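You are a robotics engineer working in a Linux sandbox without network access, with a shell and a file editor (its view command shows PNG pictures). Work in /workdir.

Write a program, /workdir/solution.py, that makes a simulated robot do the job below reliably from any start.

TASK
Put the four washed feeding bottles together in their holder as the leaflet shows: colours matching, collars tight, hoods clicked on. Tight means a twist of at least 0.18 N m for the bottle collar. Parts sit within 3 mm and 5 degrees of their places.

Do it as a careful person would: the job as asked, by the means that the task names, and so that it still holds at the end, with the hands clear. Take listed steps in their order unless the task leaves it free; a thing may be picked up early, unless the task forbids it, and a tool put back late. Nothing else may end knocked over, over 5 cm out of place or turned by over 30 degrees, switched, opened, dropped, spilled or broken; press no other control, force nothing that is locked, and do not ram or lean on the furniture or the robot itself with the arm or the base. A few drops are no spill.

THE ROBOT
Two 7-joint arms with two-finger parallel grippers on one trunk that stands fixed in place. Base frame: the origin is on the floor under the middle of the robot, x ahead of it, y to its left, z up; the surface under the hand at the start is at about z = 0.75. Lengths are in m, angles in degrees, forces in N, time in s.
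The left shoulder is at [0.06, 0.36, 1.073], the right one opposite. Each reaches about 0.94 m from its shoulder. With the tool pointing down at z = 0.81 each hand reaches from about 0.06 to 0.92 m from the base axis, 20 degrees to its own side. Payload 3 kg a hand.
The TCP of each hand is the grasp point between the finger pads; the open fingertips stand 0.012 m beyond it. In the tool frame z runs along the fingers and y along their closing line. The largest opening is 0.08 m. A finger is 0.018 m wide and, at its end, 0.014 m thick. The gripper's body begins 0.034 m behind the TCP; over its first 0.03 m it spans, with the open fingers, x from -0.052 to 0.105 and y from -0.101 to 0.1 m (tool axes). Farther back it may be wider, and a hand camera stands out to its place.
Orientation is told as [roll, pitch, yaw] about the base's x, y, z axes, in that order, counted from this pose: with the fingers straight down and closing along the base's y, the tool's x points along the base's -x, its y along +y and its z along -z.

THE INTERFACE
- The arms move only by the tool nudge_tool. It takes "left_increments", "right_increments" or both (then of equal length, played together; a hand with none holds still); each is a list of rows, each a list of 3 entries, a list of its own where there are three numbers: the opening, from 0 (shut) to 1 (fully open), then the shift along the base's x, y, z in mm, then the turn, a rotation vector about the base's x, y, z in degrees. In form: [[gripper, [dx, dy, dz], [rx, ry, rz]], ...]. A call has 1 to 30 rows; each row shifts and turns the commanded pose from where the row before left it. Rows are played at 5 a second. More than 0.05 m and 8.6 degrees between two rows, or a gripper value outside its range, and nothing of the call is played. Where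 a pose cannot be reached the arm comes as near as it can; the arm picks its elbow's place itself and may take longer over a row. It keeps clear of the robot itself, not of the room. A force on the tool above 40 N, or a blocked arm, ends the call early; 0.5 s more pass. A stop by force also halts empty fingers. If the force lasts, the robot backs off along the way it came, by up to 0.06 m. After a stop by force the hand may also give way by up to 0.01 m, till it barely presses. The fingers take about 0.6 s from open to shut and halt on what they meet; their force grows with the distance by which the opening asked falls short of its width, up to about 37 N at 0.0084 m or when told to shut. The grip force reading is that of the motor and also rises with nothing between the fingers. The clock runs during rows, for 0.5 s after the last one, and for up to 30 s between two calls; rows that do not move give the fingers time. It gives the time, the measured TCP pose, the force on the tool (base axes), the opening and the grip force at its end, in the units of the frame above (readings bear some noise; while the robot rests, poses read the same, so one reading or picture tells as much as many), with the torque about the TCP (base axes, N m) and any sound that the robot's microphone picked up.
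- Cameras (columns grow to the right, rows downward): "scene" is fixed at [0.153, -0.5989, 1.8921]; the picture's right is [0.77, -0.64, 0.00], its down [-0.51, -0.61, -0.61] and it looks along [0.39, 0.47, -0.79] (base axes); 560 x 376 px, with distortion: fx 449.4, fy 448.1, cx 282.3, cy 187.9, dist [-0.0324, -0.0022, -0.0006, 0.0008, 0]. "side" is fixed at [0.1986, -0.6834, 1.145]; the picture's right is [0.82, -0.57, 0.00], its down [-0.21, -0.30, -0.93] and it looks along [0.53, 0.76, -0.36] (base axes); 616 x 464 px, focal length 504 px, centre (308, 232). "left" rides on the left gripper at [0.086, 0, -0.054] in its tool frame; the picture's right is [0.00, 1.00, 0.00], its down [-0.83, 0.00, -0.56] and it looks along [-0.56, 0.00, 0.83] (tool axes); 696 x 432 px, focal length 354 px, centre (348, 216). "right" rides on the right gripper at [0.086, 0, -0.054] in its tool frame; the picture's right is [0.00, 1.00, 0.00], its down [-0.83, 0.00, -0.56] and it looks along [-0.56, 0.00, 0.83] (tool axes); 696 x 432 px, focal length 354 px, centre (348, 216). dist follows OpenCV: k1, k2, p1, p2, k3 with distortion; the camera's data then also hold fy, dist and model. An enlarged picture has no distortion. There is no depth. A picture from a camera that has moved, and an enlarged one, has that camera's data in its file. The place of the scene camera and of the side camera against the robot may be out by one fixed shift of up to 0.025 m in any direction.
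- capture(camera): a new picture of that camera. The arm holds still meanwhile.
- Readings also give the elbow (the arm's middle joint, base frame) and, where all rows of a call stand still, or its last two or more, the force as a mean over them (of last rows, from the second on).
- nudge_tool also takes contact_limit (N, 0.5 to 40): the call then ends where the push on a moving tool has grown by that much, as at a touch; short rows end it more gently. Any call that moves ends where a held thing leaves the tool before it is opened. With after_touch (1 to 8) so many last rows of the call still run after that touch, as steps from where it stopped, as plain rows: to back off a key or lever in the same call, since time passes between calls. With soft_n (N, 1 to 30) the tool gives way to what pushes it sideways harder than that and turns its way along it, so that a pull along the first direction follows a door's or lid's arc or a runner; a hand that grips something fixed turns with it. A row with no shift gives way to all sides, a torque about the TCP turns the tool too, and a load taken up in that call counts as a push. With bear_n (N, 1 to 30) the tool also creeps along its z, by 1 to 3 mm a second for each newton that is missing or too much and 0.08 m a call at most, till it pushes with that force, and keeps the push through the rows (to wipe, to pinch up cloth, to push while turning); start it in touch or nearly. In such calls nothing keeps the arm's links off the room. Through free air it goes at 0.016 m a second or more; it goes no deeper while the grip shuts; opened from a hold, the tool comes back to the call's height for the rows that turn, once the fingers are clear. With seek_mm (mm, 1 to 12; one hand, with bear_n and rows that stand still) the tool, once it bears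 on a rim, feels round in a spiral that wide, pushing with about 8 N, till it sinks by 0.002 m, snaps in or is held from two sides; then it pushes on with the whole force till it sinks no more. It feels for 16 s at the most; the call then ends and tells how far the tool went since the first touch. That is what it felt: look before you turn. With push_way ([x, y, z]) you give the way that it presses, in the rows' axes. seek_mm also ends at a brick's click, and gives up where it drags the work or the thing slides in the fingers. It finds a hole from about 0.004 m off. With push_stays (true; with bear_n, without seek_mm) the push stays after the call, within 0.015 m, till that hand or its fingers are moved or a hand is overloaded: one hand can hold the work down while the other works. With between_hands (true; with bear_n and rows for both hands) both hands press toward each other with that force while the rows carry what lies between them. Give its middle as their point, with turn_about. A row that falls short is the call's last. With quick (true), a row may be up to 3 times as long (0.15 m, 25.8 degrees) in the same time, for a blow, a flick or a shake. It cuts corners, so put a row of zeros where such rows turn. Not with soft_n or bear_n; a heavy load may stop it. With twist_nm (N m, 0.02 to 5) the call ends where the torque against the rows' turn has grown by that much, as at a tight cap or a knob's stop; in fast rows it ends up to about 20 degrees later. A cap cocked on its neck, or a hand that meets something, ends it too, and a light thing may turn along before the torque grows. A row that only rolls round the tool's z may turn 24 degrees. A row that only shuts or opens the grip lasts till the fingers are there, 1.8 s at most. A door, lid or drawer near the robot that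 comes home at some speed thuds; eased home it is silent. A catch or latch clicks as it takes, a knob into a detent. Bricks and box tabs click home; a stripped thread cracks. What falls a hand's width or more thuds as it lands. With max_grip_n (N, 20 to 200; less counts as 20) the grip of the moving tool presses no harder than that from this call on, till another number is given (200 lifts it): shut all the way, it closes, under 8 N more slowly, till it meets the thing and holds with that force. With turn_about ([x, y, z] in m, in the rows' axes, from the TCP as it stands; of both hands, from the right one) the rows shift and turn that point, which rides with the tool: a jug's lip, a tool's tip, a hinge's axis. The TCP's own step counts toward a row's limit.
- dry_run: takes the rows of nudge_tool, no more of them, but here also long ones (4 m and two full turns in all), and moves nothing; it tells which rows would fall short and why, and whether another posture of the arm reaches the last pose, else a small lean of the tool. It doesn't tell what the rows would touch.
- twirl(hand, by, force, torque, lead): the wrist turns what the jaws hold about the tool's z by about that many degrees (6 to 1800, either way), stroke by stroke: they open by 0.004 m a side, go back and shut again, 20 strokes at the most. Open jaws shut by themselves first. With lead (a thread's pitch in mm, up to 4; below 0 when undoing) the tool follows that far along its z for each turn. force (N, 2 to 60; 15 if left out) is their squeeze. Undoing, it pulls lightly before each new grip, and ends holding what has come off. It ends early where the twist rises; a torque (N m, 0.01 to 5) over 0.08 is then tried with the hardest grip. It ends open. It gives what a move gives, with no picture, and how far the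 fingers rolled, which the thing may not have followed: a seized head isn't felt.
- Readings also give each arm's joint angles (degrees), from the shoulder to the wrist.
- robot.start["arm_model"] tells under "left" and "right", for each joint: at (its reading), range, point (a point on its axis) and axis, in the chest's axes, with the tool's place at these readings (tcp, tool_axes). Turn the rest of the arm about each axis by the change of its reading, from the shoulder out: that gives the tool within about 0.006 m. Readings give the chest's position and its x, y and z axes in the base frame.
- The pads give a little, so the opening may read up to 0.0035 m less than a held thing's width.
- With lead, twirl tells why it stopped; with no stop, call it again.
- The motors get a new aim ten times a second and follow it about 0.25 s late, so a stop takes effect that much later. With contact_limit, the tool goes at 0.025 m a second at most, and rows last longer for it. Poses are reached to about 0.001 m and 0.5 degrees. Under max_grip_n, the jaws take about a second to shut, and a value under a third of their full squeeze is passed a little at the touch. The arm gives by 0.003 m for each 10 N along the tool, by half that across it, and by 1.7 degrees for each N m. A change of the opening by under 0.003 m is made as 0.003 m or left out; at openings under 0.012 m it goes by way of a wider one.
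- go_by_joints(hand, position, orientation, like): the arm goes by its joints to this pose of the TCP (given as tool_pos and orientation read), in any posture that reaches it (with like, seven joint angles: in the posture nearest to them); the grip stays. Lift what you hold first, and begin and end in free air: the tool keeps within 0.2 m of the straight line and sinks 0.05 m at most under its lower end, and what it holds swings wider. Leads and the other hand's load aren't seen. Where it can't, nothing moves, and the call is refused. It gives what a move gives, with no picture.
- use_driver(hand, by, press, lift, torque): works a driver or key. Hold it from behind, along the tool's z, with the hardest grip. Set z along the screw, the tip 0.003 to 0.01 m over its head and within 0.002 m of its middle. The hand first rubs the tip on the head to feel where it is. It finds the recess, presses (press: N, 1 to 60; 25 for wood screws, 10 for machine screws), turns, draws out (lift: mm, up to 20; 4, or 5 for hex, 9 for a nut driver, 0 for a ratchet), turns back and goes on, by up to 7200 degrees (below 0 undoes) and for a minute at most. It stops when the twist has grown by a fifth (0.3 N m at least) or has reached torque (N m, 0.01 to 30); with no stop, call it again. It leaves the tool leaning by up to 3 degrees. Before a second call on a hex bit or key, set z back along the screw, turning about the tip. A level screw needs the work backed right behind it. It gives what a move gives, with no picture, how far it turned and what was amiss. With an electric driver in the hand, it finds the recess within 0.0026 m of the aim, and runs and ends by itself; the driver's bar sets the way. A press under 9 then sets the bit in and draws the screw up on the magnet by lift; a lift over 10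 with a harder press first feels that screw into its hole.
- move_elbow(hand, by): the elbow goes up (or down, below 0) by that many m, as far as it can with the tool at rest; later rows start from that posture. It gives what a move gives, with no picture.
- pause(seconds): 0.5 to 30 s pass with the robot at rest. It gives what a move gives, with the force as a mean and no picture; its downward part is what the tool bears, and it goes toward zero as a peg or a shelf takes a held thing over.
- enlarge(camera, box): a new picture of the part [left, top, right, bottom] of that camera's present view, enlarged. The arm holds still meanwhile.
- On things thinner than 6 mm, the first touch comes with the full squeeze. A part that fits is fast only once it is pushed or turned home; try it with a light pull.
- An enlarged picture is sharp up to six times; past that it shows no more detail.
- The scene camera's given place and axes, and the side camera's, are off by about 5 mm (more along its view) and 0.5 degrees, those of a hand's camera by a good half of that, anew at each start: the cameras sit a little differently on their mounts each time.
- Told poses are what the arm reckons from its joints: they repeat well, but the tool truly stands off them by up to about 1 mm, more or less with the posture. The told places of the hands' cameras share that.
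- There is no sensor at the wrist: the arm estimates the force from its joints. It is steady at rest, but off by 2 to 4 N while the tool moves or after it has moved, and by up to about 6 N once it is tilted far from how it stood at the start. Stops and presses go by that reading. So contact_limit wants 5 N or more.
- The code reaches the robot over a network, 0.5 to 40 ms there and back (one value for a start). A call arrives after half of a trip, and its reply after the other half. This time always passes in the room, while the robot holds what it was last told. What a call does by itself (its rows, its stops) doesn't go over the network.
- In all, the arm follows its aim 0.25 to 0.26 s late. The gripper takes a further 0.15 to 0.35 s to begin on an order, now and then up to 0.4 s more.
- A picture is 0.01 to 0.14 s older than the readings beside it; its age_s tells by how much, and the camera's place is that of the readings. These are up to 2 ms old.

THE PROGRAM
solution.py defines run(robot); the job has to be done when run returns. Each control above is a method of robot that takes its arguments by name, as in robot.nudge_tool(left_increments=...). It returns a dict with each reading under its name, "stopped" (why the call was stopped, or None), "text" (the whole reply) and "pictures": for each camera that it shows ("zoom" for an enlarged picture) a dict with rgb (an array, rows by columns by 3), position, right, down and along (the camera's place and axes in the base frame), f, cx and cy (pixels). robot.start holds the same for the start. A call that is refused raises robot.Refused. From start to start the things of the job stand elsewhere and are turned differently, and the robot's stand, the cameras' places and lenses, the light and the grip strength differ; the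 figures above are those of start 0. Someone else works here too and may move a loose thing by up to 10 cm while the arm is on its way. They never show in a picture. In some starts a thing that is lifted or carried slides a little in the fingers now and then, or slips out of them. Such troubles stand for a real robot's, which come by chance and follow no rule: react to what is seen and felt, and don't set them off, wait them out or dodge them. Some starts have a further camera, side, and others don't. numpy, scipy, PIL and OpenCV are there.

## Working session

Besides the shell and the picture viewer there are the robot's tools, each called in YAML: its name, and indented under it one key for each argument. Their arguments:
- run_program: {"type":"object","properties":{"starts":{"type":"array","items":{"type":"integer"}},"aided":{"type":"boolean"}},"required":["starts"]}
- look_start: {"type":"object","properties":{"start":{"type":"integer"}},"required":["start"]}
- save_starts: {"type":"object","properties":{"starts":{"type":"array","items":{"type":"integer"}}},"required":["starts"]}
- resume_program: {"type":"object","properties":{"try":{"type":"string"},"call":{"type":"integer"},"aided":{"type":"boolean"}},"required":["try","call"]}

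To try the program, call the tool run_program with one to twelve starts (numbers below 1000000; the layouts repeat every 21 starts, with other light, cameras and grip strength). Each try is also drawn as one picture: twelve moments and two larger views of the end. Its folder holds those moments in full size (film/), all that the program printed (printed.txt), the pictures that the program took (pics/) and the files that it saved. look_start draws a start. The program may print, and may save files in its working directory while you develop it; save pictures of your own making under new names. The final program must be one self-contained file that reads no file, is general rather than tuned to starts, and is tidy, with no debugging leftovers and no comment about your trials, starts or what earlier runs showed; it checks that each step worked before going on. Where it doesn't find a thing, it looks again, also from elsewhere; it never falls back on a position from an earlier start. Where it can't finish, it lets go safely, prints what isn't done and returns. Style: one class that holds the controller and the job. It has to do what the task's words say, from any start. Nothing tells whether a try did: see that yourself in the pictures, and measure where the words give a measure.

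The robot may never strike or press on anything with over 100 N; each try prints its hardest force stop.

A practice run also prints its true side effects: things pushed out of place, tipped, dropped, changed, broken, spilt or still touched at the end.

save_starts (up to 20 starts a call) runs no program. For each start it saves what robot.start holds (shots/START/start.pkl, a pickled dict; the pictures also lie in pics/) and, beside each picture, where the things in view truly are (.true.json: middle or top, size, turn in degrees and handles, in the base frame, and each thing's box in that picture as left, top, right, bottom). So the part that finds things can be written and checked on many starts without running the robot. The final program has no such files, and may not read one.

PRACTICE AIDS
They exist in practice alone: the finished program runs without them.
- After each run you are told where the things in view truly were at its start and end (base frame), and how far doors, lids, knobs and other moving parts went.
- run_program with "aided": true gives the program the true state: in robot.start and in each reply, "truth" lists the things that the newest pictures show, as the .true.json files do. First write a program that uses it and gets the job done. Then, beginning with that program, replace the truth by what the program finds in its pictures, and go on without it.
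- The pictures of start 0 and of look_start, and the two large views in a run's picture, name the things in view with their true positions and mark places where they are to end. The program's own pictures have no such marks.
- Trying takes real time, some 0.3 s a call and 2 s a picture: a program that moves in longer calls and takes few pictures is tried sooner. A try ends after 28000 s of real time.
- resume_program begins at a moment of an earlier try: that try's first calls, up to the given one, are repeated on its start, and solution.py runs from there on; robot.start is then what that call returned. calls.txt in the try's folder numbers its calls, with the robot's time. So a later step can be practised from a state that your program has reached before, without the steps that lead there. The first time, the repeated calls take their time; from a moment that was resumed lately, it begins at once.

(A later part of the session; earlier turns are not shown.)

run_program:
  starts: [6]
  aided: true

```text
start 6: the program ran to its end; ended at 130 s after 45 calls; force stops 0; side effects: none; picture: runs/029_start6/film.png
truly, at the start (base frame, m): bottle holder middle [0.582, -0.021, 0.767], turned -70.0 degrees; feeding bottle middle [0.526, 0.368, 0.814], turned 54.0 degrees; vent tube middle [0.451, 0.218, 0.77], turned -136.0 degrees; rubber teat middle [0.415, -0.238, 0.777], turned -90.0 degrees; feeding bottle middle [0.421, 0.321, 0.814], turned -93.0 degrees; vent tube middle [0.55, 0.257, 0.77], turned 97.0 degrees; rubber teat middle [0.534, -0.474, 0.769], turned 115.0 degrees; feeding bottle middle [0.684, 0.382, 0.814], turned -40.0 degrees; vent tube middle [0.544, 0.181, 0.768], turned 179.0 degrees; rubber teat middle [0.415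, -0.397, 0.777], turned -85.0 degrees; feeding bottle middle [0.495, 0.293, 0.814], turned -90.0 degrees; vent tube middle [0.706, 0.258, 0.791], turned -64.0 degrees; rubber teat middle [0.687, -0.244, 0.777], turned -1.0 degrees; bottle collar middle [0.676, -0.463, 0.764], turned -93.0 degrees; bottle hood middle [0.655, -0.398, 0.781], turned -90.0 degrees; bottle collar middle [0.709, -0.323, 0.765], turned 24.0 degrees
truly, at the end (base frame, m): bottle holder middle [0.582, -0.021, 0.767], turned -70.0 degrees; feeding bottle middle [0.526, 0.368, 0.814], turned 54.0 degrees; vent tube middle [0.451, 0.218, 0.77], turned -136.0 degrees; rubber teat middle [0.415, -0.238, 0.777], turned -90.0 degrees; feeding bottle middle [0.421, 0.321, 0.814], turned -93.0 degrees; vent tube middle [0.55, 0.257, 0.77], turned 97.0 degrees; rubber teat middle [0.534, -0.474, 0.769], turned 115.0 degrees; feeding bottle middle [0.684, 0.382, 0.814], turned -40.0 degrees; vent tube middle [0.544, 0.181, 0.768], turned 179.0 degrees; rubber teat middle [0.415, -0.397, 0.777], turned -85.0 degrees; feeding bottle middle [0.495, 0.293, 0.814], turned -90.0 degrees; vent tube middle [0.706, 0.258, 0.791], turned -64.0 degrees; rubber teat middle [0.687, -0.244, 0.777], turned -1.0 degrees; bottle collar middle [0.676, -0.463, 0.764], turned -93.0 degrees; bottle hood middle [0.655, -0.398, 0.781], turned -90.0 degrees; bottle collar middle [0.709, -0.323, 0.765], turned 24.0 degrees
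0.57 0.02 1.  ] [  0   1 -30] [  6  18  30 108 -11  57  11] [0.22 0.3  1.35] 9 
park l [0.33 0.45 1.08] [0 0 0] [-18 -51   0 160   0  71 -18] [-0.12  0.3   1.34] 0 
191 l [0.48 0.1  1.07] [ 1 22  0] [ -2   4  31 112   8  84  26] [0.15 0.32 1.38] 2 
194 l [0.46 0.36 1.1 ] [ 0 22  0] [-15 -12  13 125   2  89  -3] [0.07 0.34 1.4 ] -3 
197 l [0.58 0.22 1.12] [  0  22 -90] [  0   2  23 110 -22  78 -61] [0.15 0.33 1.39] 1 
200 l [0.74 0.44 1.07] [   0   30 -180] [ -25   12   19  114   -2   25 -185] [0.2  0.4  1.36] 4 
203 l [0.67 0.09 1.11] [  0  30 180] [   1   10   26  111  -28   36 -135] [0.19 0.32 1.37] 6 
208 l [0.59 0.26 1.  ] [ 20 -15 177] [ -19   12   24  114   17   70 -183] [0.2  0.37 1.36] 5 
221 l [0.54 0.09 1.  ] [   1   67 -149] [  3   9  43 133 -88  69 -44] [0.17 0.3  1.38] 8 
234 l [0.42 0.25 1.  ] [-19 -31 -30] [ 48 -42 -45 170   5  21 -34] [-0.01  0.52  1.35] 30 
247 l [ 0.6  -0.06  1.  ] [ 0 45 48] [ 56  42 -42  82  66  94  51] [0.25 0.18 1.27] -27 
260 l [0.47 0.13 1.1 ] [ 0 21  0] [ 82  -4 -55 114   6  87  26] [0.13 0.35 1.39] 4 
263 l [0.46 0.42 1.1 ] [ 0 22  0] [ 64 -30 -61 125 -22  94  15] [0.07 0.5  1.37] 29 
266 l [0.58 0.15 1.06] [  0  22 -90] [ 144  -24 -107  107  -40   84  -40] [0.23 0.38 1.35] 24 
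269 l [0.72 0.41 1.04] [   0   30 -180] [ 102  -48  -97  115  -71   42 -142] [0.19 0.58 1.28] 52 
272 l [0.69 0.17 1.07] [  0  30 180] [ 126  -37  -97  114  -70   49 -118] [0.24 0.48 1.32] 41 
park l [0.33 0.45 1.08] [0 0 0] [ 25 -63 -36 158 -32  81  12] [-0.15  0.51  1.28] 40 
294 l [0.46 0.12 1.1 ] [ 0 22  0] [ 57  -4 -29 116   8  87  27] [0.12 0.34 1.39] 2 
297 l [0.49 0.34 1.07] [ 0 22  0] [ 43  -8 -39 122  -3  86   6] [0.11 0.38 1.39] 5 
300 l [0.6  0.16 1.1 ] [  0  22 -90] [ 57  10 -33 104 -15  78 -62] [0.16 0.28 1.37] -5 
303 l [0.68 0.38 1.07] [   0   30 -180] [  38    3  -40  127    7   21 -187] [0.15 0.35 1.39] -2 
306 l [0.68 0.15 1.09] [  0  30 180] [  54    8  -36  118  -11   27 -152] [0.16 0.3  1.38] -4 
park l [0.33 0.45 1.08] [0 0 0] [  3 -54 -19 160 -16  73  -3] [-0.15  0.4   1.32] 18 
328 l [0.52 0.16 1.12] [ 0 22  0] [ 22   3  -1 106   8  92  19] [0.15 0.32 1.38] -0 
331 l [0.46 0.42 1.07] [ 0 22  0] [  8 -12 -14 129  -5  84  -4] [0.08 0.38 1.4 ] 3 
334 l [0.62 0.17 1.11] [  0  22 -90] [ 24  11   2  98 -20  81 -59] [0.19 0.3  1.37] 1 
park l [0.33 0.45 1.08] [0 0 0] [  0 -53 -16 160 -13  72  -6] [-0.14  0.38  1.33] 15 
elbow l [0.33 0.45 1.08] [0 0 0] [ -5 -52 -12 160 -10  72 -10] [-0.14  0.36  1.33] 11 
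['clock: 129.9']
```

```bash
cd /workdir; cat runs/029_start6/printed.txt | cut -c1-150
```

```text
5 l [0.57 0.05 1.13] [ 0 12  0] [22 14  9 90  4 87 30] [0.2  0.29 1.36] 2 
9 l [0.5  0.14 1.04] [ 0 22  0] [ 17   5   6 115   8  81  21] [0.16 0.32 1.38] 0 
12 l [0.5  0.38 1.04] [ 0 22  0] [  4  -2  -6 124  -1  81  -2] [0.13 0.36 1.39] 0 
15 l [0.61 0.2  1.04] [  0  22 -90] [ 16  11   7 109 -23  70 -58] [0.19 0.31 1.37] 2 
18 l [0.72 0.38 1.03] [   0   30 -179] [ -12   12   10  120   -5   18 -178] [0.21 0.38 1.36] 3 
21 l [0.71 0.12 1.03] [  0  30 180] [  12   16    9  112  -29   26 -137] [0.22 0.31 1.35] 5 
park l [0.33 0.45 1.08] [0 0 0] [-21 -50   2 160   2  71 -20] [-0.12  0.29  1.34] -2 
44 l [0.68 0.38 1.  ] [0 0 0] [-14  18  13 106  -5  57   1] [0.23 0.38 1.35] 4 
57 l [ 0.6  -0.06  1.  ] [0 0 0] [ 17  29  25  92 -13  63  46] [0.26 0.26 1.31] 13 
70 l [0.52 0.37 1.  ] [ 0  0 30] [ -8  -9   7 140   2  49  28] [0.09 0.35 1.4 ] -1 
83 l [0.54 0.09 1.  ] [ 0  0 30] [  7   6  23 122  -4  52  62] [0.16 0.32 1.38] 3 
96 l [0.49 0.29 1.  ] [ 0  0 30] [ -3 -13  11 144   3  48  36] [0.07 0.34 1.4 ] -3 
109 l [ 0.62 -0.13  1.  ] [  0   0 -30] [ 24  44  27  68 -19  72  20] [0.29 0.22 1.25] 20 
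122 l [0.42 0.32 1.  ] [  0   0 -30] [ -7 -28  13 157   8  51 -30] [-0.01  0.33  1.39] -6 
135 l [0.57 0.02 1.  ] [  0   1 -30] [  6  18  30 108 -11  57  11] [0.22 0.3  1.35] 9 
148 l [0.71 0.26 1.  ] [  0   0 -30] [-11  24  23  99 -10  59 -15] [0.26 0.37 1.33] 10 
161 l [0.57 0.02 1.  ] [  0   1 -30] [  6  18  30 108 -11  57  11] [0.22 0.3  1.35] 9 
park l [0.33 0.45 1.08] [0 0 0] [-18 -51   0 160   0  71 -18] [-0.12  0.3   1.34] 0 
191 l [0.48 0.1  1.07] [ 1 22  0] [ -2   4  31 112   8  84  26] [0.15 0.32 1.38] 2 
194 l [0.46 0.36 1.1 ] [ 0 22  0] [-15 -12  13 125   2  89  -3] [0.07 0.34 1.4 ] -3 
197 l [0.58 0.22 1.12] [  0  22 -90] [  0   2  23 110 -22  78 -61] [0.15 0.33 1.39] 1 
200 l [0.74 0.44 1.07] [   0   30 -180] [ -25   12   19  114   -2   25 -185] [0.2  0.4  1.36] 4 
203 l [0.67 0.09 1.11] [  0  30 180] [   1   10   26  111  -28   36 -135] [0.19 0.32 1.37] 6 
208 l [0.59 0.26 1.  ] [ 20 -15 177] [ -19   12   24  114   17   70 -183] [0.2  0.37 1.36] 5 
221 l [0.54 0.09 1.  ] [   1   67 -149] [  3   9  43 133 -88  69 -44] [0.17 0.3  1.38] 8 
234 l [0.42 0.25 1.  ] [-19 -31 -30] [ 48 -42 -45 170   5  21 -34] [-0.01  0.52  1.35] 30 
247 l [ 0.6  -0.06  1.  ] [ 0 45 48] [ 56  42 -42  82  66  94  51] [0.25 0.18 1.27] -27 
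260 l [0.47 0.13 1.1 ] [ 0 21  0] [ 82  -4 -55 114   6  87  26] [0.13 0.35 1.39] 4 
263 l [0.46 0.42 1.1 ] [ 0 22  0] [ 64 -30 -61 125 -22  94  15] [0.07 0.5  1.37] 29 
266 l [0.58 0.15 1.06] [  0  22 -90] [ 144  -24 -107  107  -40   84  -40] [0.23 0.38 1.35] 24 
269 l [0.72 0.41 1.04] [   0   30 -180] [ 102  -48  -97  115  -71   42 -142] [0.19 0.58 1.28] 52 
272 l [0.69 0.17 1.07] [  0  30 180] [ 126  -37  -97  114  -70   49 -118] [0.24 0.48 1.32] 41 
park l [0.33 0.45 1.08] [0 0 0] [ 25 -63 -36 158 -32  81  12] [-0.15  0.51  1.28] 40 
294 l [0.46 0.12 1.1 ] [ 0 22  0] [ 57  -4 -29 116   8  87  27] [0.12 0.34 1.39] 2 
297 l [0.49 0.34 1.07] [ 0 22  0] [ 43  -8 -39 122  -3  86   6] [0.11 0.38 1.39] 5 
300 l [0.6  0.16 1.1 ] [  0  22 -90] [ 57  10 -33 104 -15  78 -62] [0.16 0.28 1.37] -5 
303 l [0.68 0.38 1.07] [   0   30 -180] [  38    3  -40  127    7   21 -187] [0.15 0.35 1.39] -2 
306 l [0.68 0.15 1.09] [  0  30 180] [  54    8  -36  118  -11   27 -152] [0.16 0.3  1.38] -4 
park l [0.33 0.45 1.08] [0 0 0] [  3 -54 -19 160 -16  73  -3] [-0.15  0.4   1.32] 18 
328 l [0.52 0.16 1.12] [ 0 22  0] [ 22   3  -1 106   8  92  19] [0.15 0.32 1.38] -0 
331 l [0.46 0.42 1.07] [ 0 22  0] [  8 -12 -14 129  -5  84  -4] [0.08 0.38 1.4 ] 3 
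334 l [0.62 0.17 1.11] [  0  22 -90] [ 24  11   2  98 -20  81 -59] [0.19 0.3  1.37] 1 
park l [0.33 0.45 1.08] [0 0 0] [  0 -53 -16 160 -13  72  -6] [-0.14  0.38  1.33] 15 
elbow l [0.33 0.45 1.08] [0 0 0] [ -5 -52 -12 160 -10  72 -10] [-0.14  0.36  1.33] 11 
['clock: 129.9']
```

```bash
cd /workdir && wc -l src/*.py && cat src/head.py src/a_geometry.py
```

```text
  105 src/a_geometry.py
  611 src/b_vision.py
    6 src/build.py
  218 src/c_planning.py
  670 src/d_job.py
    9 src/head.py
 1619 total
from itertools import permutations
from types import SimpleNamespace as Record

import cv2
import numpy as np
from scipy import ndimage
from scipy.linalg import block_diag
from scipy.spatial.transform import Rotation

MM = 1e-3
UP = np.array([0., 0., 1.])
DOWNWARD = np.diag([-1., 1., -1.])          # tool axes with the fingers down and no yaw
SIDE = {'left': 1, 'right': -1}
OTHER = {'left': 'right', 'right': 'left'}


def unit(v):
    v = np.asarray(v, float)
    return v / (np.linalg.norm(v, axis=-1, keepdims=True) + 1e-12)


def turn(rotvec):
    return Rotation.from_rotvec(rotvec).as_matrix()


def rotvec(R):
    return Rotation.from_matrix(R).as_rotvec()


def least_turn(a, b):
    """The smallest rotation that takes the direction a to b."""
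    return turn(unit(np.cross(a, b) + 1e-9 * across(a)[0]) * np.arccos(np.clip(a @ b, -1, 1)))


def angle_between(R, Q):
    return np.degrees(np.linalg.norm(rotvec(R @ Q.swapaxes(-1, -2)), axis=-1))


def across(a):
    """Two unit vectors square to a and to each other."""
    e = unit(np.cross(a, [0, 1, 0] if abs(a[1]) < .9 else [1, 0, 0]))
    return np.array([e, np.cross(a, e)])


def heading(angle):
    return np.stack([np.cos(angle), np.sin(angle), 0 * angle], -1)


def tilt_of(a):
    return np.degrees(np.arccos(np.clip(a[..., 2], -1, 1)))


def tool_axes(yaw, pitch=0.):
    """The tool pitched about its closing line, then yawed (degrees)."""
    angles = np.stack(np.broadcast_arrays(pitch, yaw), -1)
    return Rotation.from_euler('yz', angles, degrees=True).as_matrix() @ DOWNWARD


def make_arm(start, hand):
    model = start['arm_model'][hand]
    axes, origin = np.array(start['chest axes']), np.array(start['chest position'])
    return Record(side=SIDE[hand], rest=np.radians(model['at']), limits=np.radians(model['range']),
                  axis=unit(np.array(model['axis']) @ axes), point=np.array(model['point']) @ axes + origin,
                  tcp=np.array(model['tcp']) @ axes + origin, R=turn(rotvec((np.array(model['tool_axes']) @ axes).T)))


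def forward(arm, q):
    """Tool poses, joint places and joint axes for rows of joint angles."""
    R, t, places, axes = np.tile(np.eye(3), (len(q), 1, 1)), np.zeros((len(q), 3)), [], []
    for axis, point, angle in zip(arm.axis, arm.point, (q - arm.rest).T):
        places.append(R @ point + t)
        axes.append(R @ axis)
        R = R @ turn(angle[:, None] * axis)
        t = places[-1] - R @ point
    return R @ arm.tcp + t, R @ arm.R, np.stack(places, 1), np.stack(axes, 1)


def bearing(arm, p):
    return np.arctan2(p[..., 1] - arm.point[0, 1], p[..., 0] - arm.point[0, 0])


def lean_and_yaw(arm, p, R):
    """Split a tool pose into a lean from the vertical and a yaw that the wrist can take without wrapping round."""
    z = R[..., 2]
    lean = unit(np.cross(-UP, z)) * np.arccos(np.clip(-z[..., 2:], -1, 1))
    x = (turn(-lean) @ R)[..., 0]
    middle = bearing(arm, p) + arm.side * arm.limits[6].mean()
    return lean, middle + (np.arctan2(-x[..., 1], -x[..., 0]) - middle + np.pi) % (2 * np.pi) - np.pi


def inverse(arm, p, R, seed=None):
    """Joint angles for rows of tool poses, whether they are reached well inside the limits, and the joint places."""
    q = np.tile(np.radians([0., 25, 0, 100, 0, 55, 0]) if seed is None else seed, (len(p), 1))
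    q[:, 0] -= arm.side * bearing(arm, p)
    if seed is None:
        q[:, 6] = arm.side * (lean_and_yaw(arm, p, R)[1] - bearing(arm, p))
    low, high = (arm.limits + np.radians([[8, -8]] * 3 + [[36, -8]] + [[8, -8]] * 2 + [[14, -14]])).T
    for _ in range(30):
        t, now, places, axes = forward(arm, q)
        miss = np.c_[p - t, .2 * rotvec(R @ now.swapaxes(1, 2))]
        J = np.concatenate([np.cross(axes, t[:, None] - places), .2 * axes], 2)
        step = (J @ np.linalg.solve(J.swapaxes(1, 2) @ J + 1e-4 * np.eye(6), miss[..., None]))[..., 0]
        q = np.clip(q + step / np.maximum(1, np.abs(step).max(1, keepdims=True) / .3), low, high)
    return q, np.linalg.norm(miss, axis=1) < .5 * MM, places


def glide(arm, start, end, count):
    """Tool poses that lead from start to end, the wrist turning the way that it can."""
    (lean0, yaw0), (lean1, yaw1) = lean_and_yaw(arm, *start), lean_and_yaw(arm, *end)
    s = np.linspace(0, 1, count)[:, None]
    return (start[0] + s * (end[0] - start[0]),
            turn(lean0 + s * (lean1 - lean0)) @ turn((yaw0 + s * (yaw1 - yaw0)) * UP) @ DOWNWARD)
```

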